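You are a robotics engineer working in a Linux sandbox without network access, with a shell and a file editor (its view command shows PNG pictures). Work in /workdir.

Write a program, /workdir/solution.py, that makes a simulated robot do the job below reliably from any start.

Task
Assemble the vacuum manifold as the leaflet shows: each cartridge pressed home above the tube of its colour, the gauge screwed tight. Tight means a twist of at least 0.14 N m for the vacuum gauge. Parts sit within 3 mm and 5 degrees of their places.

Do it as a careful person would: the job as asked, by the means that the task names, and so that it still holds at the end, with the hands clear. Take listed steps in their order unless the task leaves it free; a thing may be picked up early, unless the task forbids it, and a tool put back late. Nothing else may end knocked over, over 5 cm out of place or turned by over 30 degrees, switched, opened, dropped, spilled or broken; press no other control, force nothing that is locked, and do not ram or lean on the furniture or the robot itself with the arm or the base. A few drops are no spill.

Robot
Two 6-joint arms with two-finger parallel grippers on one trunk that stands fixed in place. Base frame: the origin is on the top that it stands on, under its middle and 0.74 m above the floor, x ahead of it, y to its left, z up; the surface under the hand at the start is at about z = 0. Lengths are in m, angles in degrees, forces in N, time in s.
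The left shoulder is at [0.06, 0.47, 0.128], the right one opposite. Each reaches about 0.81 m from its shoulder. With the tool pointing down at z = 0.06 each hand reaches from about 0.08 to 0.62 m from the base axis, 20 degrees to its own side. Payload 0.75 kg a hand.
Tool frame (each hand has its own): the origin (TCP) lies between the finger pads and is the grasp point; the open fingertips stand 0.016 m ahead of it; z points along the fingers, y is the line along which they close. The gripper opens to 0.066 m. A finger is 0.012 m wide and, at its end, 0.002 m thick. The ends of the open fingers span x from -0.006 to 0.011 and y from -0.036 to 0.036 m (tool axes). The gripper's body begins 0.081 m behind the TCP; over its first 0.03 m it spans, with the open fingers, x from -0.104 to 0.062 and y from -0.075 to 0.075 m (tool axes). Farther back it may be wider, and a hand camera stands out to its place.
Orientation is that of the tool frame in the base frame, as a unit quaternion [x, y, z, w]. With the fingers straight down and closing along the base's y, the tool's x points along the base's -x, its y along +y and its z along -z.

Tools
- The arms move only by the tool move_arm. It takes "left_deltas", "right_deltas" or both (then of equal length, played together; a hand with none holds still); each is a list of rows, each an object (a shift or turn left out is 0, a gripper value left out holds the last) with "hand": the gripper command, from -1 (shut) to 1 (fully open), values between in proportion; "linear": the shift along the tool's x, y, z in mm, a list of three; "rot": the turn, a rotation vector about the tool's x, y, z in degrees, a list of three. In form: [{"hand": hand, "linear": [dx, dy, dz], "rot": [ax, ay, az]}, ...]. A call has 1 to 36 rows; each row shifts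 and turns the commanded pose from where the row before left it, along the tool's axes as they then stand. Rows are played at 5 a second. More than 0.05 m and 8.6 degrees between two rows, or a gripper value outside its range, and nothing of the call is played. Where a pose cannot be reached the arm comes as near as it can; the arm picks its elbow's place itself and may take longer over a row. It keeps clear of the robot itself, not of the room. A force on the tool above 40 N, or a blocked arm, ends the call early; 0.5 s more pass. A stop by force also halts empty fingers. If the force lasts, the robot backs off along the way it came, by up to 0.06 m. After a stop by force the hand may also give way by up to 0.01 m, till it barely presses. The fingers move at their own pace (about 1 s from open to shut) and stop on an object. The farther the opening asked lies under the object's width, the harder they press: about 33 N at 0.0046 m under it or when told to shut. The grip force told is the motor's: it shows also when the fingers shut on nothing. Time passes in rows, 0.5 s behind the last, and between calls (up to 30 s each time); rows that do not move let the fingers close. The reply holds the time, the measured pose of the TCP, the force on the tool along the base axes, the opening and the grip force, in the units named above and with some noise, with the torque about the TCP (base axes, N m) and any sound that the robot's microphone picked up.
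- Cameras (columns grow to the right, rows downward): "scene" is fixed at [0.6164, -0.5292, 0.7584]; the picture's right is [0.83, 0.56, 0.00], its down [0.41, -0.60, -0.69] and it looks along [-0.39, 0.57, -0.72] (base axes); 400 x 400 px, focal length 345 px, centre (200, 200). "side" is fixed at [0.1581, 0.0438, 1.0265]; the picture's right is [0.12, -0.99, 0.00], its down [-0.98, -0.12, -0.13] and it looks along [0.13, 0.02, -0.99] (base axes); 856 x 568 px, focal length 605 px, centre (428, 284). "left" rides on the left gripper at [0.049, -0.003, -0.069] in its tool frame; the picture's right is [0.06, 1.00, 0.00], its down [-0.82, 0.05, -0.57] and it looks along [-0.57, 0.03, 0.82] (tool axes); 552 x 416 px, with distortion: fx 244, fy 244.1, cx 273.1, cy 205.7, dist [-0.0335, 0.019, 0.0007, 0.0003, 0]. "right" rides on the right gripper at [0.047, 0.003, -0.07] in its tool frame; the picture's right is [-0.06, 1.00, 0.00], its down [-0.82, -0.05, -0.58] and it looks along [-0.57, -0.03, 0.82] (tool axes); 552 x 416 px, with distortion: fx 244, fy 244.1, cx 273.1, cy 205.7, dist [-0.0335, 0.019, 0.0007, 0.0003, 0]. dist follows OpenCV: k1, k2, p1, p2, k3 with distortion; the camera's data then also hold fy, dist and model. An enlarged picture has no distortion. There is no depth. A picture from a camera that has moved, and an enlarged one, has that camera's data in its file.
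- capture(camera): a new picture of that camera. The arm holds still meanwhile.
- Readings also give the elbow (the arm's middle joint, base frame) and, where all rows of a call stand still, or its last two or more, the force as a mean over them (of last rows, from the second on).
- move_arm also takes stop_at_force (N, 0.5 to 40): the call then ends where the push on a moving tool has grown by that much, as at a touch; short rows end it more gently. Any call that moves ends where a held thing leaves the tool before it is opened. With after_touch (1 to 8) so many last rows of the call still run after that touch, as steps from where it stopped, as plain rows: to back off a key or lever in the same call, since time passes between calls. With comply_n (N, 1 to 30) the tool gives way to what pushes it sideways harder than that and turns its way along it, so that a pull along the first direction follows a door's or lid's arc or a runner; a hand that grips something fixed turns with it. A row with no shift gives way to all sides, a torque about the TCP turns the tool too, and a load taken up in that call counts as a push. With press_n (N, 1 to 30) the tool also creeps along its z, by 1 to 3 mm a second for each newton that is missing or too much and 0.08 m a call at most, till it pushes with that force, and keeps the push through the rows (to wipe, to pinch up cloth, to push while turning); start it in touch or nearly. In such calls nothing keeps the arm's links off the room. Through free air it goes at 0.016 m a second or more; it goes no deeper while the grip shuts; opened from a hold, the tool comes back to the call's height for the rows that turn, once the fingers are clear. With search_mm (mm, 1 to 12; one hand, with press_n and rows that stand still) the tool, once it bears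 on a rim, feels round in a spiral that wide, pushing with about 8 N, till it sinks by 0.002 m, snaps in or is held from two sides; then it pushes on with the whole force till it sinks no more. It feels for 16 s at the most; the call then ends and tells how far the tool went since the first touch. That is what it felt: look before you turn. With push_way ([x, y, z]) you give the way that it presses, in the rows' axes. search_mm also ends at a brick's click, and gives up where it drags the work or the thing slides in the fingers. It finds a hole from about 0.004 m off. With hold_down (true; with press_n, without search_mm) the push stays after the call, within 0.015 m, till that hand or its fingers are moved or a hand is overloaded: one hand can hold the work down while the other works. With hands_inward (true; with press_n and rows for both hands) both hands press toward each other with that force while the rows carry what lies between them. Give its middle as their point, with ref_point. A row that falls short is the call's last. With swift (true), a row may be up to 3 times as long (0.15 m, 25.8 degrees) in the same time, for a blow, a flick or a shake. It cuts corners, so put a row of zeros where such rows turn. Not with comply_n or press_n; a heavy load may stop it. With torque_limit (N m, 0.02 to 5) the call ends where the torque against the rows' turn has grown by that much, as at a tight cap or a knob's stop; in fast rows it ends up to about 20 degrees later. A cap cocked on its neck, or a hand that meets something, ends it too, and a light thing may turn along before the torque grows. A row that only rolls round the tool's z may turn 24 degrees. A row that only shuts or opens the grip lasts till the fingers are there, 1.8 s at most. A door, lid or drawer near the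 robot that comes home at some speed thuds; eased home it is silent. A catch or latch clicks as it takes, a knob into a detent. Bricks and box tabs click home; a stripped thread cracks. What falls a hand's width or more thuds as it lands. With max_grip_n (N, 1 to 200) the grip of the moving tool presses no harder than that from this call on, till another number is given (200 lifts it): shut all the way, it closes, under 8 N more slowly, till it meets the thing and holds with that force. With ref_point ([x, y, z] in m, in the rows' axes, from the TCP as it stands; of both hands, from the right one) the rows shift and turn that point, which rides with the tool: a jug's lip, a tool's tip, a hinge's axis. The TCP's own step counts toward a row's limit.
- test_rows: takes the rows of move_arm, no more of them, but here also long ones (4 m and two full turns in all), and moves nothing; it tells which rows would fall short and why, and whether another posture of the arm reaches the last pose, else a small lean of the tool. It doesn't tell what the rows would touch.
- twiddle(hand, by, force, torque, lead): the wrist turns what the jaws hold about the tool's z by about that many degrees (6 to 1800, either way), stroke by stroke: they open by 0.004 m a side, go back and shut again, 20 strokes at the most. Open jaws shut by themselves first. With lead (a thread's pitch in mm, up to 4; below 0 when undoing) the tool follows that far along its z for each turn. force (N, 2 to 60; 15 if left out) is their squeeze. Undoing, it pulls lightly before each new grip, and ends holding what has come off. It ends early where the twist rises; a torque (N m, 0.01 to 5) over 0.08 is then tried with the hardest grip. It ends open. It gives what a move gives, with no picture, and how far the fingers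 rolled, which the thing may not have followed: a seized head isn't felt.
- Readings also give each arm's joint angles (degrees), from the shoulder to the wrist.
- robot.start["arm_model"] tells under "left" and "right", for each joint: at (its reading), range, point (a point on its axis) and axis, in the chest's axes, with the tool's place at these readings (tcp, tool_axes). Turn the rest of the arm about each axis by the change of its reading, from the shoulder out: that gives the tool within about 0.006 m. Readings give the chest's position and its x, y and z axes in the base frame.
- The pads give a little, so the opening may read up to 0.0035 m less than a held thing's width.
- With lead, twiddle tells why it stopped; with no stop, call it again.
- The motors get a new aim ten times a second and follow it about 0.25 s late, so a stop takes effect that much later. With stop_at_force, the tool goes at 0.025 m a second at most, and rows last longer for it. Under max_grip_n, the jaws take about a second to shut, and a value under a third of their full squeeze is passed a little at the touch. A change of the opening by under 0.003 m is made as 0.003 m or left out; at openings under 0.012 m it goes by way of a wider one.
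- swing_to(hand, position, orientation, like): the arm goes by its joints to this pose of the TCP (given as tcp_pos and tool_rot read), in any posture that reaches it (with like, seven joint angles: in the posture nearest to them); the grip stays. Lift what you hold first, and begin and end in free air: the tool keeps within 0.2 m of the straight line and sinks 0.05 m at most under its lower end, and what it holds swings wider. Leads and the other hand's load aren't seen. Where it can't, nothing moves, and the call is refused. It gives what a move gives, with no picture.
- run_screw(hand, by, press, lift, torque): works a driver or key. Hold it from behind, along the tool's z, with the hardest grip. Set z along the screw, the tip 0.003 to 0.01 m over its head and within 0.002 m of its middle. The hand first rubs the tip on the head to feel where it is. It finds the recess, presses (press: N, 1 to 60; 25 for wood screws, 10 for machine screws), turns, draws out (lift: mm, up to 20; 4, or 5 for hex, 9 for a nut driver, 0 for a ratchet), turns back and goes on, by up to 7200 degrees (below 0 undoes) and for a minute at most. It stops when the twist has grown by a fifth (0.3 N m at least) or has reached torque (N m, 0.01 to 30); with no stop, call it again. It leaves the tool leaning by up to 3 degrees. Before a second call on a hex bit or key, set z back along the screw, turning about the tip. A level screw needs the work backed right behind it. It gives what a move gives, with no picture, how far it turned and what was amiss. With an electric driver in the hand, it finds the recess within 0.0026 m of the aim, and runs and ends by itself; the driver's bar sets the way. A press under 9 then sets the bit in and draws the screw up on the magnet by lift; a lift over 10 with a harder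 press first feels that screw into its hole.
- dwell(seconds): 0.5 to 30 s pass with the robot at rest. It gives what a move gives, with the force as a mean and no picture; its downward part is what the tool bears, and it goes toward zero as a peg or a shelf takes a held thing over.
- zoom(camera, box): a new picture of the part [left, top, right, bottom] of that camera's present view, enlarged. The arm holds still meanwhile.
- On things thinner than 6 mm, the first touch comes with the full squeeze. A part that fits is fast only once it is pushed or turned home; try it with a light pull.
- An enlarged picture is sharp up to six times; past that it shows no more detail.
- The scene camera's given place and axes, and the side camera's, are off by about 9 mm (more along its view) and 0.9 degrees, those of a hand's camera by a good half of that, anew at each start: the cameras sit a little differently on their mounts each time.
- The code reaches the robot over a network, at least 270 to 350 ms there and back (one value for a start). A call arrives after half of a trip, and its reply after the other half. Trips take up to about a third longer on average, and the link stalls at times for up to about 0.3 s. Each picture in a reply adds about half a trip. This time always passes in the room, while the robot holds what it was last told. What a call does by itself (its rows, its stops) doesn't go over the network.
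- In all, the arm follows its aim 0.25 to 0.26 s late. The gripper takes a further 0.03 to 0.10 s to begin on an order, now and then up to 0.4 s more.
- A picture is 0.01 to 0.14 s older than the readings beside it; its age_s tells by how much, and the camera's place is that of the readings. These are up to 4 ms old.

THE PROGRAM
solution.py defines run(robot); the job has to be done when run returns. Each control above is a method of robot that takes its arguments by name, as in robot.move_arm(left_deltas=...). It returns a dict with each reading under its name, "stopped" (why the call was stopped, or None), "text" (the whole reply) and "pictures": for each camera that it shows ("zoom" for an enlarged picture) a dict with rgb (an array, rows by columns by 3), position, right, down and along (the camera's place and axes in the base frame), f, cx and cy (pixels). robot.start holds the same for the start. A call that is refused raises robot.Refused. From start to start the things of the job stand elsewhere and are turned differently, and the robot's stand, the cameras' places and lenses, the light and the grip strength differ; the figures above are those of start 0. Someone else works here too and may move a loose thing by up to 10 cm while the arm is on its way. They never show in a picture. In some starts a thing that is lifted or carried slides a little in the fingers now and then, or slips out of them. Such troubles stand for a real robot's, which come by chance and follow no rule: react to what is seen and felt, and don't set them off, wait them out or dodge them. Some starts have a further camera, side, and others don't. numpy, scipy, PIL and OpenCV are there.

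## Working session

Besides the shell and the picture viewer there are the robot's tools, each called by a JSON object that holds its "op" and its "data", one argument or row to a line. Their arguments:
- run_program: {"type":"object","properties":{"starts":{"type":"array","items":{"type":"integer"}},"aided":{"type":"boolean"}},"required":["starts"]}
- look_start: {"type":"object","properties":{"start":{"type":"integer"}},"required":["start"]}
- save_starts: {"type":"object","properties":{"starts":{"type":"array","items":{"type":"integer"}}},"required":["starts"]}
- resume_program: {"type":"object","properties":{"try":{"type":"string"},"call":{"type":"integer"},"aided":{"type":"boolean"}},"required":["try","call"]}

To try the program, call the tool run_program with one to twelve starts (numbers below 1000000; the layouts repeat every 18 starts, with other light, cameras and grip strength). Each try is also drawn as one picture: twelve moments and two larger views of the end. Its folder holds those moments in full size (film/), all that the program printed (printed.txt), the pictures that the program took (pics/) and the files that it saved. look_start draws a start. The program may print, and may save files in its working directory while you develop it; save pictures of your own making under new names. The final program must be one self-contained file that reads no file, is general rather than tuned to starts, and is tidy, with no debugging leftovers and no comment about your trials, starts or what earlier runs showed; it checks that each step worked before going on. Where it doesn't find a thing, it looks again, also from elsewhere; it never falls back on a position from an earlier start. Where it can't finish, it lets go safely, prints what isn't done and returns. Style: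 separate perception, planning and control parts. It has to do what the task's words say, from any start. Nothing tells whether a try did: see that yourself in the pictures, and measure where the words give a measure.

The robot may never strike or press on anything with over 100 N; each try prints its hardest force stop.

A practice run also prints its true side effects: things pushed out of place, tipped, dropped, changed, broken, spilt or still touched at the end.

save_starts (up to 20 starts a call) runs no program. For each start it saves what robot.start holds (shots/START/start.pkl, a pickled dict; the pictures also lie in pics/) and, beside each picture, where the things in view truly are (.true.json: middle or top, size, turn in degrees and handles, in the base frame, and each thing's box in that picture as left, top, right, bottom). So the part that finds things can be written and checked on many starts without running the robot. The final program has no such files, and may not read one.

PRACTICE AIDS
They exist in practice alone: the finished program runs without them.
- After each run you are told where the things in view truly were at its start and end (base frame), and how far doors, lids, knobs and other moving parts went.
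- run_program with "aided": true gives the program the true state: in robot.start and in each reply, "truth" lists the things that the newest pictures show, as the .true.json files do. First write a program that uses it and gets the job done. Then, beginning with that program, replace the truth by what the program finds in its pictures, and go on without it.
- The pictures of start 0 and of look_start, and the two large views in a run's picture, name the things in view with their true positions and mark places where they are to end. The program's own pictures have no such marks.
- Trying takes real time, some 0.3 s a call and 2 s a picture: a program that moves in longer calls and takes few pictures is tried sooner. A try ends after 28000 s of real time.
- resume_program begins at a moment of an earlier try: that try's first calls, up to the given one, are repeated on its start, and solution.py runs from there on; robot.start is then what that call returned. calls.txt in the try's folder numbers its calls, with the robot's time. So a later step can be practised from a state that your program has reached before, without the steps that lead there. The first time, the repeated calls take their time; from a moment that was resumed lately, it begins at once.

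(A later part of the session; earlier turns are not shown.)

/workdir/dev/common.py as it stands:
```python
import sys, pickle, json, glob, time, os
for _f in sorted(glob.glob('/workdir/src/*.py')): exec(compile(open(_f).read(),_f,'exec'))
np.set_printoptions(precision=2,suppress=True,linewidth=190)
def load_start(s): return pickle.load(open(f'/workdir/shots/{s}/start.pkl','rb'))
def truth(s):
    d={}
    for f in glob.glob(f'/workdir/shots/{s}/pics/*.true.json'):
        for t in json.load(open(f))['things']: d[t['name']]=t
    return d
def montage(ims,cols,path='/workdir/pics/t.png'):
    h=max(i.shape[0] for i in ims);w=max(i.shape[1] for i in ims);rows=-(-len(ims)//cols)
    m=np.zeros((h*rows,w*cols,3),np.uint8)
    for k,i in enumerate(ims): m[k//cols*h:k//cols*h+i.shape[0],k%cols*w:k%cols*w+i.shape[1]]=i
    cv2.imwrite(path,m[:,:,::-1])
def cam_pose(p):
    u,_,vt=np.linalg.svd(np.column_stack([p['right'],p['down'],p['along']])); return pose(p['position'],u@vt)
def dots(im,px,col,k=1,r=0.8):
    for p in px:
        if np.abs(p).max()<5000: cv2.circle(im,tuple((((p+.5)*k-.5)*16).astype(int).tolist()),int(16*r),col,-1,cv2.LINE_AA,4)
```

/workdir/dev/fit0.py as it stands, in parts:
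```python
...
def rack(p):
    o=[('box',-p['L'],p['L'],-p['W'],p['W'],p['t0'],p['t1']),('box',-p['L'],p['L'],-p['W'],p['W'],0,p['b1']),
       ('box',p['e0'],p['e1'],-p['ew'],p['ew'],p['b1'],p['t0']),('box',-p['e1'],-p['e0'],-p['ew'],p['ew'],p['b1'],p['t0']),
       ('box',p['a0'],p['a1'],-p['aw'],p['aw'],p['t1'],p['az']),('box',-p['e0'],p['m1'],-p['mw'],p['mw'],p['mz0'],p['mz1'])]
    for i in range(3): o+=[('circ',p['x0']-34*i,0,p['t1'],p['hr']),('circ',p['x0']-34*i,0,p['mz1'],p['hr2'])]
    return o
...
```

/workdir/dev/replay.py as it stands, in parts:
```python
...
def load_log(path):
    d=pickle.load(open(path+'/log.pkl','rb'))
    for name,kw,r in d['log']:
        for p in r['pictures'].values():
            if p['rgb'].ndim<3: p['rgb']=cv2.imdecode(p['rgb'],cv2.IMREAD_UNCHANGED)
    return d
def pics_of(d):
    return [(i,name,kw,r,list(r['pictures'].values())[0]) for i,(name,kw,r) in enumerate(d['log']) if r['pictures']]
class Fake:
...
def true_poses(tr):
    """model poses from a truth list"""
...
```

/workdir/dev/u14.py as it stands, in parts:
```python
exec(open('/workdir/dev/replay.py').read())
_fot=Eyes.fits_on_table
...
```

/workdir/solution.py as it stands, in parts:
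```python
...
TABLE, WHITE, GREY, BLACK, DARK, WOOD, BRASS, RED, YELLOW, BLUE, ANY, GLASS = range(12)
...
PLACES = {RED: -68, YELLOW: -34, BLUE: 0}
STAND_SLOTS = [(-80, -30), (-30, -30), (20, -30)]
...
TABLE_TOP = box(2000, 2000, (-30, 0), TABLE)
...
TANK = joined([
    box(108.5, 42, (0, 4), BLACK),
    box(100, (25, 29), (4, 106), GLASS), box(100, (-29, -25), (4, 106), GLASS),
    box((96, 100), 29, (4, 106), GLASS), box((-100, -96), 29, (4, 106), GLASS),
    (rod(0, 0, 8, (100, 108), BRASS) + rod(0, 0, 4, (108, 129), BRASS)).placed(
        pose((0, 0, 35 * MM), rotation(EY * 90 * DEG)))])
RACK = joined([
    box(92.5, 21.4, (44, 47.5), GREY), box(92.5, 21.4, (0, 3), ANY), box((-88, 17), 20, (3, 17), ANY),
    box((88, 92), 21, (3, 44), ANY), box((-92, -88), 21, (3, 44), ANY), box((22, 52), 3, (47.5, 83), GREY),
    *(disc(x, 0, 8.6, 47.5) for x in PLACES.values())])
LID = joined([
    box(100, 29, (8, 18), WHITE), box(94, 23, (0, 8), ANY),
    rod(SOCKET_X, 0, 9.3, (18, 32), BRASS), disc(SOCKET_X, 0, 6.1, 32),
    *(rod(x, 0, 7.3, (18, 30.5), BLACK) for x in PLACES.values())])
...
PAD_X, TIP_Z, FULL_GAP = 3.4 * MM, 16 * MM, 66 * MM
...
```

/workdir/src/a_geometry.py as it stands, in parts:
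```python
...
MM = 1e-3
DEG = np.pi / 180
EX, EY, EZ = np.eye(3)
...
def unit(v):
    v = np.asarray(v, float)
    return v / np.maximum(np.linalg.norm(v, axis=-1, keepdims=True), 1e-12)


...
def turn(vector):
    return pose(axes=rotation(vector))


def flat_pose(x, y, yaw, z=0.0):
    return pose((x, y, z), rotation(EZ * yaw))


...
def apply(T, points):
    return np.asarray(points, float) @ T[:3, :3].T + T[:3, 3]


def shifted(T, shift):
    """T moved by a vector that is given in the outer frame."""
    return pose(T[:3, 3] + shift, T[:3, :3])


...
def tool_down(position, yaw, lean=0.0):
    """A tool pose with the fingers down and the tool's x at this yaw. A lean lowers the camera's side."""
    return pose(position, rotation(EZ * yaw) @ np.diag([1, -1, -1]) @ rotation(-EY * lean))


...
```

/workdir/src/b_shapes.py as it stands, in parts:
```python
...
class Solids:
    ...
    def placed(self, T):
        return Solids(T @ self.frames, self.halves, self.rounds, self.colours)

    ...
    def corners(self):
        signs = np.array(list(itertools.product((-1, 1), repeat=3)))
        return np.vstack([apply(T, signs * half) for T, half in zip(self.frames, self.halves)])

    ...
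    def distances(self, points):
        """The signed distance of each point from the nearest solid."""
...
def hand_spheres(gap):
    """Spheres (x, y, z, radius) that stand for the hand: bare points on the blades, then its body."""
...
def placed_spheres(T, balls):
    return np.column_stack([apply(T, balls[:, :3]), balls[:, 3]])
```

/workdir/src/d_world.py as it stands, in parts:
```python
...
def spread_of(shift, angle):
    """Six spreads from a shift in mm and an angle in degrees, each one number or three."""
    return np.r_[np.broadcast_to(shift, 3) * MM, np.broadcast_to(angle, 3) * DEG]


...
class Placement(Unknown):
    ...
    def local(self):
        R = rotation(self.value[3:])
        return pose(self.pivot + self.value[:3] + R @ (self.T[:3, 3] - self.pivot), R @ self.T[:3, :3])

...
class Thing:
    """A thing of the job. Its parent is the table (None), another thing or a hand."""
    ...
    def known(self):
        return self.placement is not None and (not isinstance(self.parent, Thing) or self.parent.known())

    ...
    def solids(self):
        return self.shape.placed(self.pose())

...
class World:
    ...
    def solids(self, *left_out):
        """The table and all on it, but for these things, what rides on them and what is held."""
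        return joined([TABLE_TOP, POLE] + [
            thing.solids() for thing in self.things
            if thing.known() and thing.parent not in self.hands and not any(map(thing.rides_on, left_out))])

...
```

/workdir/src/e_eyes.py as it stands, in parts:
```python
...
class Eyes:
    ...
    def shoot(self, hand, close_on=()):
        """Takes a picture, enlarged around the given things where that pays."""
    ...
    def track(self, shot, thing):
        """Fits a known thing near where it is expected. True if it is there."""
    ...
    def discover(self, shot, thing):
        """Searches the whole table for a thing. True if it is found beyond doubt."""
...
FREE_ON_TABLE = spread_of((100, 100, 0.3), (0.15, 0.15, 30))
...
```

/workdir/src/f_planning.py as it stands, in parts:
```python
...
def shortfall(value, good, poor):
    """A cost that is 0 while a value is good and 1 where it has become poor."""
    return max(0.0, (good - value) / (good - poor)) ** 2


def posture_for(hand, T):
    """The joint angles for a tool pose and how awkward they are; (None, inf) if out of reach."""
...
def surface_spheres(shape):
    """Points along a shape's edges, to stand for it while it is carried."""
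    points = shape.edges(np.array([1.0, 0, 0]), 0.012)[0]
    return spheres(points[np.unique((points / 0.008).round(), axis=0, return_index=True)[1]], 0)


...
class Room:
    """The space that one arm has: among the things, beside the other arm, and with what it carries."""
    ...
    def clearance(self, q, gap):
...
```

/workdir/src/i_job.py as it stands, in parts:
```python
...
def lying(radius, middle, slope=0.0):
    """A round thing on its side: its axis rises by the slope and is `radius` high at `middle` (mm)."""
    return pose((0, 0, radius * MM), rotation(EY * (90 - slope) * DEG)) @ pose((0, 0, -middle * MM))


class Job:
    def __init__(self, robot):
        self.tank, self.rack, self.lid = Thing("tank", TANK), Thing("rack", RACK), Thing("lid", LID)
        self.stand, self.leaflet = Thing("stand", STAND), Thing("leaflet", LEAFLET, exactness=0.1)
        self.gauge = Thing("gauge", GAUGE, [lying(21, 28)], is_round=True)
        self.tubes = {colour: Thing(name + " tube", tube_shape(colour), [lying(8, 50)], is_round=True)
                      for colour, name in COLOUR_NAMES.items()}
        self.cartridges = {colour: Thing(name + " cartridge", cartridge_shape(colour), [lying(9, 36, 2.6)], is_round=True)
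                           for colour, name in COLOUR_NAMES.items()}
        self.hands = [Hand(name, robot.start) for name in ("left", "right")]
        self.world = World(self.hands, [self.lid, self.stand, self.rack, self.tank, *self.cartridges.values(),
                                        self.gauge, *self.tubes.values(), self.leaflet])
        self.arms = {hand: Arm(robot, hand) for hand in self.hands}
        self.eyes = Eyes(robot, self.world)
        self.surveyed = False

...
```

```bash
cd /workdir && cat > src/g_transfers.py <<'E'


# =============================================================================
# Planning, part 2: which hand takes a thing, how it holds it, and where it looks from
# =============================================================================

STANDOFF, HOVER = 60 * MM, 12 * MM


class Grasp:
    """The tool's pose in a thing's frame, the width between the pads, and how much this hold is disliked."""

    def __init__(self, T, width, cost=0.0):
        self.T, self.width, self.cost = T, width, cost


def grasps(spot, width, back, yaws, leans, cost=0.0, best_lean=0):
    """Grasps that have a spot between the pads, `back` behind the fingertips (mm and degrees)."""
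    return [Grasp(tool_down(np.array(spot) * MM, yaw * DEG, lean * DEG) @ pose((-PAD_X, 0, back * MM - TIP_Z)),
                  width * MM, cost + ((lean - best_lean) / 50) ** 2) for yaw in yaws for lean in leans]


RACK_GRASPS = (grasps((37, 0, 76), 30, 7, (90, 270), range(-20, 21, 10))
               + grasps((33, 0, 76), 8, 7, (0, 180), range(-40, 41, 10), cost=0.3))
LID_GRASPS = grasps((4, 0, 15), 58, 4.5, (0, 180), range(-40, 41, 10))
TUBE_GRASPS = (grasps((0, 0, 68), 16, 7, [0], range(-20, 21, 10))
               + grasps((0, 0, 70), 16, 4.5, [0], range(-60, 61, 10), cost=0.2))
GAUGE_GRASPS = grasps((0, 0, 29), 42, 6, [0], range(-50, 51, 10))
CARTRIDGE_GRASPS = [grasp for lean, z in ((40, 43), (50, 47), (60, 50), (75, 50), (90, 45)) for side in (1, -1)
                    for grasp in grasps((0, 0, z), 15.5, 4.5, [0], [side * lean], best_lean=side * 65)]


class Site:
    """A place for a thing: its pose on a parent (None is the table), how far it slides in from the
    mouth, and how far above its seat it may be let go."""

    def __init__(self, parent, local, depth=0.0, fall=0.0):
        self.parent, self.local, self.depth, self.fall = parent, local, depth, fall

    def pose(self):
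        return (self.parent.pose() if self.parent else np.eye(4)) @ self.local


class Access:
    """How a hand gets at a thing at a site: the thing's spin there, how high above its seat it is
    held, the fingers' opening, and the way along which the open hand comes or goes."""

    def __init__(self, hand, grasp, spin, height, opening, way, cost):
        self.hand, self.grasp, self.spin, self.height = hand, grasp, spin, height
        self.opening, self.way, self.cost = opening, way, cost

    def tool(self, T, back=0.0):
        """The tool's pose when the thing's seat is at T."""
        return shifted(T @ turn(EZ * self.spin) @ self.grasp.T, EZ * self.height + self.way * back)


class Stop:
    """A site at which a thing is taken up or put down, with the best access for each hand and grasp."""

    def __init__(self, world, thing, site, taking):
        self.thing, self.site, self.T = thing, site, site.pose()
        self.margins = np.array([(22, 0), (14, 0.1), (8, 0.4)] if taking else [(14, 0), (8, 0.05), (4, 0.2)]) * (MM, 1)
        self.heights = np.arange(0, (0 if taking else site.fall) + MM, 3 * MM)
        others = TABLE_TOP.placed(pose(-3 * MM * EZ)) + world.solids(thing)[1:]
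        self.rooms = {hand: Room(world, hand, others, other_parked=True) for hand in world.hands}
        self.lift = HOVER + lift_from(thing, site)
        self.access = functools.cache(self.access)

    def spins(self, grasp):
        up, closing = self.T[2, :3], grasp.T[:3, 1]
        if not self.thing.is_round:
            return [0.0]
        if up[2] > 0.7:
            return np.arange(0, 360, 10) * DEG
        return np.arctan2(up[1], up[0]) - np.arctan2(closing[1], closing[0]) + np.array([90, -90]) * DEG

    def postures(self, hand, grasp):
        """The spins at which the tool can be at the seat and above it, the least awkward first."""
        found = []
        for spin in self.spins(grasp):
            T = self.T @ turn(EZ * spin) @ grasp.T
            low, low_cost = posture_for(hand, T) if T[2, 2] < 0.1 else (None, np.inf)
            if low is not None:
                high, high_cost = posture_for(hand, shifted(T, EZ * self.lift))
                if high is not None and np.abs(high - low).max() < 60 * DEG:
                    found.append((0.7 * low_cost + 0.3 * high_cost, spin))
        return sorted(found)

    def access(self, hand, grasp):
        """The cheapest access, or None."""
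        best = None
        for cost, spin in self.postures(hand, grasp):
            T = self.T @ turn(EZ * spin) @ grasp.T
            ways = [-T[:3, 2]] if -T[2, 2] > 0.99 else [-T[:3, 2], unit(EZ - T[:3, 2]), EZ]
            for height, (margin, dislike) in itertools.product(self.heights, self.margins):
                least = cost + dislike + 0.3 * (height > 0) + height / 0.012
                opening = min(grasp.width + margin, FULL_GAP)
                if least >= (best.cost if best else np.inf) or self.crowding(hand, T, [EZ * height], opening) > 9:
                    continue
                lifting = self.crowding(hand, T, np.outer(np.linspace(height, self.lift, 4), EZ), grasp.width)
                for way in ways if lifting < 9 else ():
                    shifts = EZ * height + np.outer([0, 0.12, 0.3, 0.6, 1], way) * STANDOFF
                    total = least + max(lifting, self.crowding(hand, T, shifts, opening))
                    if total < (best.cost if best else np.inf) and self.slips_off(T, shifts - EZ * height, opening):
                        best = Access(hand, grasp, spin, height, opening, way, total)
        return best

    def crowding(self, hand, T, shifts, gap):
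        """A cost for how near the arm comes to other things when the tool is shifted so."""
        least = np.inf
        for shift in shifts:
            q = posture_for(hand, shifted(T, shift))[0]
            least = min(least, -1 if q is None else self.rooms[hand].clearance(q, gap))
            if least < 1.2 * MM:
                return np.inf
        return 2 * shortfall(least, 7 * MM, 1.2 * MM)

    def slips_off(self, T, shifts, gap):
        """Whether the open hand passes the thing itself."""
        balls = placed_spheres(T, hand_spheres(round(gap, 3)))
        own = self.thing.shape.placed(self.T)
        return all((own.distances(balls[:, :3] + shift) - balls[:, 3]).min() > 1.5 * MM for shift in shifts)


def lift_from(thing, site):
    """How far a thing has to rise from a site to be above all that it stands in."""
    parent, top = site.parent, 0.0
    while parent:
        top, parent = max(top, parent.solids().corners()[:, 2].max()), parent.parent
    return top - site.pose()[2, 3] if site.parent else 0.02


def best_transfer(hands, source, target):
    """The cheapest (cost, access to take, access to put) for one hand, or None."""
    bounds = []
    for hand, grasp in itertools.product(hands, source.thing.grasps):
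        first = source.postures(hand, grasp)
        second = first and target.postures(hand, grasp)
        if second:
            bounds.append((grasp.cost + first[0][0] + second[0][0], hand, grasp))
    best = None
    for bound, hand, grasp in sorted(bounds, key=lambda entry: entry[0]):
        if best and bound >= best[0]:
            break
        take = source.access(hand, grasp)
        put = take and target.access(hand, grasp)
        if put and (not best or grasp.cost + take.cost + put.cost < best[0]):
            best = grasp.cost + take.cost + put.cost, take, put
    return best


def free_sites(world, thing, rng):
    """Sites on the table with room around the thing, at random."""
    others = world.solids(thing)[1:]
    for _ in range(1500):
        place = flat_pose(rng.uniform(0.08, 0.52), rng.uniform(-0.42, 0.42), rng.uniform(0, 2 * np.pi))
        T = place @ shifted(thing.rests[0], -apply(thing.rests[0], thing.middle) * (1, 1, 0))
        if others.distances(apply(T, surface_spheres(thing.shape)[:, :3])).min() > 0.03:
            yield Site(None, T)


def plan_transfer(world, thing, site, rng):
    """The access with which to take a thing and the site to bring it to: its own, or, where no hand
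    can well do both, one on the table from which it can go on."""
    source = Stop(world, thing, Site(thing.parent, thing.placement.local()), taking=True)
    target = Stop(world, thing, site, taking=False)
    direct = best_transfer(world.hands, source, target)
    plans = [(direct[0], direct[1], site)] if direct else []
    if thing.parent is None and (not direct or direct[0] > 3.5):
        for relay in free_sites(world, thing, rng):
            second = best_transfer(world.hands, Stop(world, thing, relay, taking=True), target)
            first = second and best_transfer(world.hands, source, Stop(world, thing, relay, taking=False))
            if first:
                plans.append((1.5 + 0.5 * first[0] + second[0], first[1], relay))
                if len(plans) > 12:
                    break
    return min(plans, key=lambda plan: plan[0], default=None)
E
python3 - <<'E'
import re
p='/workdir/src/i_job.py'
s=open(p).read()
s=s.replace('''Thing("tank", TANK), Thing("rack", RACK), Thing("lid", LID)''','''Thing("tank", TANK), Thing("rack", RACK, grasps=RACK_GRASPS), Thing("lid", LID, grasps=LID_GRASPS)''')
s=s.replace('[lying(21, 28)], is_round','[lying(21, 28)], GAUGE_GRASPS, is_round').replace('[lying(8, 50)], is_round','[lying(8, 50)], TUBE_GRASPS, is_round').replace('[lying(9, 36, 2.6)], is_round','[lying(9, 36, 2.6)], CARTRIDGE_GRASPS, is_round')
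open(p,'w').write(s)
E
cat > dev/layouts.py <<'E'
exec(open('/workdir/dev/replay.py').read())
def layout_job(s):
    t={}
    for k in (s,s+18,s+36): t.update(truth(k))
    fake=Fake(dict(start=load_start(s))); job=Job(fake); tp=true_poses(t.values())
    for th in (job.tank,job.rack,job.lid,job.stand,job.leaflet):
        if th.name in tp: th.put(None,tp[th.name],FREE_ON_TABLE)
    for c,slot in zip((BLUE,RED,YELLOW),STAND_SLOTS): job.tubes[c].put(job.stand,pose(np.r_[slot,4]*MM),spread_of(1,1))
    job.gauge.put(job.stand,pose(np.array([75,0,21])*MM),spread_of(1,1))
    for th in job.cartridges.values():
        e=t[th.name]; R=flat_pose(0,0,(e['yaw']+CYAW)*DEG)@th.rests[0]
        th.put(None,shifted(R,np.r_[e['centre'][:2],0]-apply(R,th.middle)*(1,1,0)),FREE_ON_TABLE)
    return job
CYAW=0
E
python3 - <<'E'
exec(open('/workdir/dev/layouts.py').read())
for path in ['runs/008_start0','runs/008_start14']:
    s=int(path.split('start')[1])
    d=load_log(path); P=pics_of(d); fake=Fake(d); job=Job(fake); shots=[]
    for i,name,kw,r,p in P[:10]:
        fake.next=r; hand=job.hands[kw['camera']=='right']; hand.wobbles=(); shots.append(job.eyes.shoot(hand))
    loose=[job.lid,job.stand,job.rack,job.tank,job.leaflet,*job.cartridges.values()]
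    for wanted in (loose[:4],loose):
        for k,shot in enumerate(shots):
            for th in wanted: job.eyes.track(shot,th)
            for th in wanted:
                if not th.known(): job.eyes.discover(shot,th)
    t=truth(s)
    for th in job.cartridges.values():
        z=th.pose()[:3,2]; print(th.name,np.arctan2(z[1],z[0])/DEG,t[th.name]['yaw'],t[th.name]['foot_top_z'])
E
```

```text
red cartridge -139.92945751656663 41.0 [-0.003, 0.021]
yellow cartridge 145.14295482071603 50.0 [-0.007, 0.024]
blue cartridge -92.98846120658715 89.0 [-0.003, 0.021]
red cartridge 99.2271355876105 -80.0 [-0.003, 0.021]
yellow cartridge 161.45081343381415 -18.0 [-0.003, 0.021]
blue cartridge 84.07133091008012 -95.0 [-0.003, 0.021]
```

```bash
cd /workdir && sed -i 's/^CYAW=0/CYAW=180/' dev/layouts.py && cat > dev/p1.py <<'E'
exec(open('/workdir/dev/layouts.py').read())
def desc(a):
    g=a.grasp; z=g.T[:3,2]; lean=np.degrees(np.arccos(-z[2]))*np.sign(-g.T[2,0])
    return '%s w%d l%+d h%d o%d c%.1f'%(a.hand.name[0],g.width/MM,lean,round(a.height/MM),a.opening/MM-g.width/MM,a.cost)
for s in map(int,sys.argv[1:]) if sys.argv[1:] else range(18):
    job=layout_job(s); rng=np.random.default_rng(0); t0=time.process_time()
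    at=lambda x,z:pose(np.array([x,0,z])*MM)
    steps=[(job.rack,Site(job.tank,at(0,4.2),.102,.006))]+[(job.tubes[c],Site(job.rack,at(x,3),.0445,.024)) for c,x in PLACES.items()]
    steps+=[(job.lid,Site(job.tank,at(0,98),.008)),(job.gauge,Site(job.lid,at(70,26),.006))]+[(job.cartridges[c],Site(job.lid,at(x,22.7),.0078)) for c,x in PLACES.items()]
    out=[]
    for th,site in steps:
        txt=th.name.split()[0][0]+th.name.split()[-1][0]+':'
        for k in range(3):
            p=plan_transfer(job.world,th,site,rng)
            if p is None: txt+=' NONE'; break
            put=Stop(job.world,th,p[2],False).access(p[1].hand,p[1].grasp)
            txt+=' [%s| h%d o%d c%.1f]'%(desc(p[1]),round(put.height/MM),(put.opening-put.grasp.width)/MM,put.cost)
            th.put(p[2].parent,p[2].local,spread_of(1,1))
            if p[2] is site: break
        th.put(site.parent,site.local,spread_of(1,1)); out.append(txt)
    print(s,'%.0fs'%(time.process_time()-t0),'\n    '.join(' '.join(o) for o in (out[:1]+out[4:6],out[1:4],out[6:])))
E
(python3 dev/p1.py 0 1 2 3 4 5 6 7 8 > /tmp/a.txt 2>&1 & python3 dev/p1.py 9 10 11 12 13 14 15 16 17 > /tmp/b.txt 2>&1; wait); cat /tmp/a.txt /tmp/b.txt
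```

```text
0 24s rr: [l w30 l+10 h0 o22 c0.0| h0 o13 c0.1] ll: [l w58 l-10 h0 o8 c0.0| h0 o8 c1.8] gg: [r w42 l-40 h0 o22 c0.0| h0 o13 c0.1]
    rt: [r w16 l+10 h0 o22 c0.0| h6 o4 c1.4] yt: [r w16 l+19 h0 o22 c0.0| h9 o13 c1.5] bt: [r w16 l+29 h0 o22 c0.0| h21 o13 c2.2]
    rc: [r w15 l-75 h0 o22 c0.0| h0 o13 c0.3] yc: [r w15 l-59 h0 o22 c0.0| h0 o13 c0.2] bc: [r w15 l+50 h0 o13 c0.4| h0 o8 c0.2]
1 28s rr: [l w30 l+0 h0 o22 c0.0| h0 o13 c0.2] ll: [l w58 l+10 h0 o8 c0.0| h0 o8 c1.7] gg: [r w42 l+10 h0 o22 c0.0| h0 o13 c0.0]
    rt: [r w16 l+0 h0 o22 c0.0| h3 o4 c1.0] yt: [r w16 l+0 h0 o22 c0.0| h0 o8 c0.1] bt: [r w16 l+0 h0 o22 c0.0| h0 o4 c0.4]
    rc: [r w15 l-75 h0 o22 c0.0| h0 o13 c0.2] yc: [l w15 l+90 h0 o22 c0.3| h0 o13 c0.7] bc: [r w15 l-75 h0 o22 c0.0| h0 o13 c0.4]
2 52s rr: [l w30 l+0 h0 o22 c0.0| h0 o13 c0.0] ll: [l w58 l+0 h0 o8 c0.1| h0 o8 c1.2] gg: [r w42 l+0 h0 o22 c0.0| h0 o13 c0.0]
    rt: [r w16 l+29 h0 o22 c0.0| h18 o4 c2.5] yt: [r w16 l+19 h0 o22 c0.0| h15 o4 c2.2] bt: [r w16 l+10 h0 o22 c0.0| h12 o4 c2.0]
    rc: NONE yc: [r w15 l-75 h0 o22 c0.0| h0 o13 c0.3] bc: [r w15 l-59 h0 o22 c0.1| h0 o13 c0.2]
3 61s rr: [l w30 l+0 h0 o22 c0.0| h0 o13 c0.0] ll: [l w58 l+0 h0 o8 c0.0| h0 o8 c1.2] gg: [r w42 l+10 h0 o22 c0.0| h0 o13 c0.0]
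    rt: [r w16 l+0 h0 o22 c0.0| h3 o4 c1.2] yt: [r w16 l+0 h0 o22 c0.0| h0 o8 c0.2] bt: [r w16 l+10 h0 o22 c0.0| h0 o4 c0.4]
    rc: [r w15 l-75 h0 o22 c0.1| h0 o13 c0.5] yc: [r w15 l+59 h0 o22 c0.0| h0 o13 c0.2] bc: NONE
4 18s rr: [l w30 l+0 h0 o22 c0.0| h0 o13 c0.0] ll: [l w58 l+0 h0 o8 c0.0| h0 o8 c1.3] gg: [r w42 l+0 h0 o22 c0.0| h0 o13 c0.0]
    rt: [r w16 l+0 h0 o22 c0.0| h3 o4 c1.0] yt: [r w16 l+0 h0 o22 c0.0| h0 o8 c0.1] bt: [r w16 l+0 h0 o22 c0.0| h0 o4 c0.4]
    rc: [r w15 l-59 h0 o22 c0.2| h0 o13 c0.2] yc: [l w15 l-59 h0 o22 c0.2| h0 o13 c0.2] bc: [r w15 l+59 h0 o22 c0.1| h0 o13 c0.2]
5 62s rr: [l w30 l+0 h0 o22 c0.1| h0 o13 c0.0] ll: [l w58 l+0 h0 o8 c0.0| h0 o8 c1.2] gg: [l w42 l+29 h0 o22 c0.0| h0 o13 c0.0]
    rt: [l w16 l+0 h0 o22 c0.1| h3 o4 c1.0] yt: [l w16 l+10 h0 o22 c0.2| h0 o13 c0.1] bt: [l w16 l+0 h0 o22 c0.0| h0 o4 c0.4]
    rc: [r w15 l-75 h0 o22 c0.0| h0 o13 c0.0] [l w15 l+59 h0 o22 c0.0| h0 o13 c0.2] yc: [l w15 l+90 h0 o22 c0.0| h0 o13 c0.5] bc: NONE
6 18s rr: [l w8 l-10 h0 o22 c0.0| h0 o4 c1.4] ll: [l w58 l-10 h0 o8 c0.0| h0 o8 c2.1] gg: [r w42 l+0 h0 o22 c0.0| h0 o13 c0.0]
    rt: [r w16 l+0 h0 o22 c0.0| h3 o4 c1.0] yt: [r w16 l+0 h0 o22 c0.0| h0 o8 c0.1] bt: [r w16 l+0 h0 o22 c0.0| h0 o4 c0.4]
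    rc: [r w15 l-75 h0 o22 c0.1| h0 o13 c0.3] yc: [r w15 l-90 h0 o22 c0.1| h0 o13 c0.6] bc: [r w15 l-59 h0 o22 c0.1| h0 o13 c0.2]
7 20s rr: [l w30 l+0 h0 o22 c0.1| h0 o13 c0.0] ll: [l w58 l+0 h0 o8 c0.0| h0 o8 c1.2] gg: [r w42 l+29 h0 o22 c0.1| h0 o13 c0.0]
    rt: [r w16 l+10 h0 o22 c0.0| h6 o4 c1.6] yt: [r w16 l-10 h0 o22 c0.0| h0 o13 c1.1] bt: [r w16 l+19 h0 o22 c0.0| h9 o8 c1.5]
    rc: [r w15 l+59 h0 o22 c0.1| h0 o13 c0.2] yc: [r w15 l-75 h0 o22 c0.0| h0 o13 c0.4] bc: [r w15 l+59 h0 o22 c0.0| h0 o13 c0.2]
8 32s rr: [l w30 l+0 h0 o22 c0.0| h0 o13 c0.1] ll: [l w58 l+0 h0 o8 c0.1| h0 o8 c1.2] gg: [r w42 l-29 h0 o22 c0.0| h0 o13 c0.3]
    rt: [r w16 l+0 h0 o22 c0.0| h3 o4 c1.3] yt: [r w16 l-10 h0 o22 c0.0| h0 o13 c1.0] bt: [l w16 l+19 h0 o22 c0.0| h9 o8 c1.5]
    rc: [r w15 l-50 h0 o22 c1.7| h0 o13 c0.2] yc: [r w15 l+90 h0 o22 c0.0| h0 o13 c0.4] bc: [r w15 l-75 h0 o22 c0.1| h0 o13 c0.3]
9 18s rr: [l w30 l+0 h0 o22 c0.0| h0 o13 c0.1] ll: [l w58 l+0 h0 o8 c0.0| h0 o8 c1.2] gg: [r w42 l+19 h0 o22 c0.0| h0 o13 c0.0]
    rt: [r w16 l+10 h0 o22 c0.0| h6 o4 c1.3] yt: [r w16 l+10 h0 o22 c0.0| h0 o13 c0.1] bt: [r w16 l+10 h0 o22 c0.0| h0 o4 c0.5]
    rc: [r w15 l-90 h0 o22 c0.2| h0 o13 c0.5] yc: [r w15 l+59 h0 o22 c0.1| h0 o13 c0.2] bc: [r w15 l-59 h0 o22 c0.1| h0 o13 c0.2]
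10 24s rr: [l w30 l+19 h0 o22 c0.0| h0 o13 c1.6] ll: [r w58 l+10 h0 o8 c0.0| h0 o8 c1.7] gg: [r w42 l+0 h0 o22 c0.0| h0 o13 c0.0]
    rt: [r w16 l+0 h0 o22 c0.0| h3 o4 c1.0] yt: [r w16 l+0 h0 o22 c0.0| h0 o8 c0.1] bt: [r w16 l+0 h0 o22 c0.0| h0 o4 c0.4]
    rc: [r w15 l-75 h0 o22 c0.1| h0 o13 c0.2] yc: [r w15 l+59 h0 o22 c0.1| h0 o13 c0.2] bc: [r w15 l-75 h0 o22 c0.0| h0 o13 c0.3]
11 17s rr: [l w8 l+29 h0 o22 c0.1| h6 o4 c2.3] ll: [r w58 l+0 h0 o8 c0.2| h0 o8 c1.2] gg: [r w42 l+0 h0 o22 c0.0| h0 o13 c0.0]
    rt: [r w16 l+0 h0 o22 c0.0| h3 o4 c1.0] yt: [r w16 l+0 h0 o22 c0.0| h0 o8 c0.1] bt: [r w16 l+0 h0 o22 c0.0| h0 o4 c0.4]
    rc: [r w15 l-75 h0 o22 c0.1| h0 o13 c0.3] yc: [r w15 l-59 h0 o22 c0.2| h0 o13 c0.2] bc: [r w15 l+59 h0 o22 c0.1| h0 o13 c0.2]
12 43s rr: [l w30 l+10 h0 o22 c0.0| h0 o13 c0.0] [r w30 l+10 h0 o22 c0.0| h0 o13 c0.1] ll: [l w58 l+0 h0 o8 c0.0| h0 o8 c0.1] [r w58 l+0 h0 o8 c0.0| h0 o8 c1.2] gg: [r w42 l+0 h0 o22 c0.0| h0 o13 c0.0]
    rt: [r w16 l+10 h0 o22 c0.0| h6 o4 c1.3] yt: [r w16 l+0 h0 o22 c0.0| h0 o8 c0.1] bt: [r w16 l+0 h0 o22 c0.0| h0 o4 c0.4]
    rc: [r w15 l+90 h0 o22 c0.0| h0 o13 c0.4] yc: [r w15 l-75 h0 o22 c0.0| h0 o13 c0.4] bc: [r w15 l+90 h0 o22 c0.0| h0 o8 c0.6]
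13 20s rr: [l w30 l+0 h0 o22 c0.0| h0 o13 c0.0] ll: [l w58 l+0 h0 o8 c0.0| h0 o8 c1.2] gg: [r w42 l+0 h0 o22 c0.0| h0 o13 c0.0]
    rt: [r w16 l+10 h0 o22 c0.0| h6 o4 c1.3] yt: [r w16 l+0 h0 o22 c0.0| h0 o8 c0.1] bt: [r w16 l+0 h0 o22 c0.0| h0 o4 c0.4]
    rc: [r w15 l-75 h0 o13 c0.2| h0 o13 c0.3] yc: [l w15 l-59 h0 o22 c0.2| h0 o13 c0.2] bc: [r w15 l-50 h0 o22 c0.4| h0 o13 c0.2]
14 22s rr: [l w30 l-10 h0 o22 c0.7| h0 o13 c0.8] ll: [l w58 l-10 h0 o8 c0.0| h0 o8 c1.8] gg: [r w42 l+19 h0 o22 c0.0| h0 o13 c0.0]
    rt: [r w16 l+0 h0 o22 c0.0| h3 o4 c1.0] yt: [r w16 l+0 h0 o22 c0.0| h0 o8 c0.1] bt: [r w16 l+10 h0 o22 c0.0| h0 o4 c0.5]
    rc: [r w15 l-90 h0 o22 c0.1| h0 o13 c0.4] yc: [l w15 l-59 h0 o22 c0.2| h0 o13 c0.2] bc: [r w15 l+59 h0 o22 c0.0| h0 o13 c0.2]
15 13s rr: [l w30 l+0 h0 o22 c0.0| h0 o13 c0.0] ll: [l w58 l+0 h0 o8 c0.0| h0 o8 c1.2] gg: [r w42 l+29 h0 o22 c0.1| h0 o13 c0.0]
    rt: [l w16 l+40 h0 o22 c0.0| h24 o4 c2.9] yt: [l w16 l+50 h0 o22 c0.5| h24 o4 c3.8] bt: [l w16 l+29 h0 o22 c0.0| h21 o13 c2.1]
    rc: [l w15 l-59 h0 o22 c0.1| h0 o13 c0.2] yc: [l w15 l-59 h0 o22 c0.1| h0 o13 c0.2] bc: [l w15 l-90 h0 o22 c0.0| h0 o13 c0.7]
16 19s rr: [l w30 l+0 h0 o22 c0.1| h0 o13 c0.1] ll: [l w58 l+0 h0 o8 c0.0| h0 o8 c1.2] gg: [r w42 l+0 h0 o22 c0.0| h0 o13 c0.0]
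    rt: [r w16 l+10 h0 o22 c0.0| h6 o4 c1.3] yt: [r w16 l+0 h0 o22 c0.0| h0 o8 c0.1] bt: [r w16 l+0 h0 o22 c0.0| h0 o4 c0.4]
    rc: [r w15 l-75 h0 o22 c0.1| h0 o13 c0.3] yc: [r w15 l-59 h0 o22 c0.2| h0 o13 c0.2] bc: [r w15 l-59 h0 o22 c0.1| h0 o13 c0.2]
17 21s rr: [l w30 l+0 h0 o22 c0.0| h0 o13 c0.1] ll: [l w58 l+0 h0 o8 c0.0| h0 o8 c1.3] gg: [r w42 l+0 h0 o22 c0.0| h0 o13 c0.0]
    rt: [r w16 l-29 h0 o22 c0.0| h24 o4 c2.7] yt: [r w16 l-19 h0 o22 c0.0| h15 o4 c2.5] bt: [r w16 l+19 h0 o22 c0.0| h15 o8 c2.2]
    rc: [l w15 l-59 h0 o22 c0.1| h0 o13 c0.1] yc: [l w15 l-75 h0 o22 c0.0| h0 o13 c0.2] bc: [l w15 l+75 h0 o22 c0.2| h0 o13 c0.3]
```

```bash
cd /workdir && python3 - <<'E'
p='/workdir/src/g_transfers.py'
s=open(p).read()
s=s.replace('''CARTRIDGE_GRASPS = [grasp for lean, z in ((40, 43), (50, 47), (60, 50), (75, 50), (90, 45)) for side in (1, -1)
''','''CARTRIDGE_GRASPS = [grasp for lean, z in ((30, 36), (40, 43), (50, 47), (60, 50), (75, 50), (90, 45), (90, 30),
                                          (105, 40), (120, 40), (135, 40)) for side in (1, -1)
''')
open(p,'w').write(s)
E
cat > dev/p2.py <<'E'
exec(open('/workdir/dev/layouts.py').read())
for s,c in ((2,RED),(3,BLUE),(5,BLUE)):
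    job=layout_job(s); at=lambda x,z:pose(np.array([x,0,z])*MM)
    job.rack.put(job.tank,at(0,4),spread_of(1,1)); job.lid.put(job.tank,at(0,98),spread_of(1,1)); job.gauge.put(job.lid,at(70,26),spread_of(1,1))
    for k,x in PLACES.items(): job.tubes[k].put(job.rack,at(x,3),spread_of(1,1))
    th=job.cartridges[c]; src=Stop(job.world,th,Site(None,th.pose()),True)
    for h in job.hands:
        o=[]
        for g in th.grasps:
            lean=np.degrees(np.arccos(-g.T[2,2]))*np.sign(-g.T[2,0]); p=src.postures(h,g)
            if p:
                T=src.T@turn(EZ*p[0][1])@g.T; a=src.access(h,g)
                o.append('%+d:%.0f%s'%(round(lean),src.rooms[h].clearance(posture_for(h,T)[0],.024)/MM,'(%.1f)'%a.cost if a else ''))
        print(s,h.name,*o)
E
python3 dev/p2.py
```

```text
2 left +30:-50 -30:-49 +40:-49 -40:-50 +50:-53 -50:-57 +60:-43 -60:-37 +75:-41 -75:-11 +90:-31 -90:-22 +90:-17 -90:-36 +105:6(0.2) -105:-47 +120:-37 -120:-40 +135:-46 -135:-52
2 right +30:-50 -30:-49 +40:-49 -40:-50 +50:-53 -50:-57 +60:-43 -60:-37 +75:-41 -75:-11 +90:-31 -90:-22 +90:-17 -90:-36 +105:6(0.2) -105:-47 +120:-37 -120:-40 +135:-48 -135:-52
3 left +30:-64 -30:-66 +40:-66 -40:-63 +50:-60 -50:-65 +60:-63 -60:-62 +75:-42 -75:-20 +90:-44 -90:-1 +90:-29 -90:6(0.1) +105:-3 -105:6(0.3)
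3 right +30:-64 -30:-66 +40:-66 -40:-63 +50:-60 -50:-65 +60:-63 -60:-62 +75:-42 -75:-16 +90:-44 -90:-1 +90:-29 -90:6(0.1) +105:-3 -105:6(0.1) +120:6(0.3) -120:6(0.2) +135:5(0.4) -135:-9
5 left +30:-36 -30:-20 +40:-16 -40:-15 +50:-15 -50:-15 +60:-13 -60:-12 +75:-11 -75:-10 +90:-5 -90:-5
5 right +30:-36 -30:-20 +40:-16 -40:-15 +50:-15 -50:-15 +60:-13 -60:-12 +75:-11 -75:-10 +90:-5 -90:-5 +90:4(1.0) -90:5(0.7) +105:2(1.9) -105:3(1.5) +120:5(0.7) -120:5(0.7) +135:2(1.7) -135:-19
```

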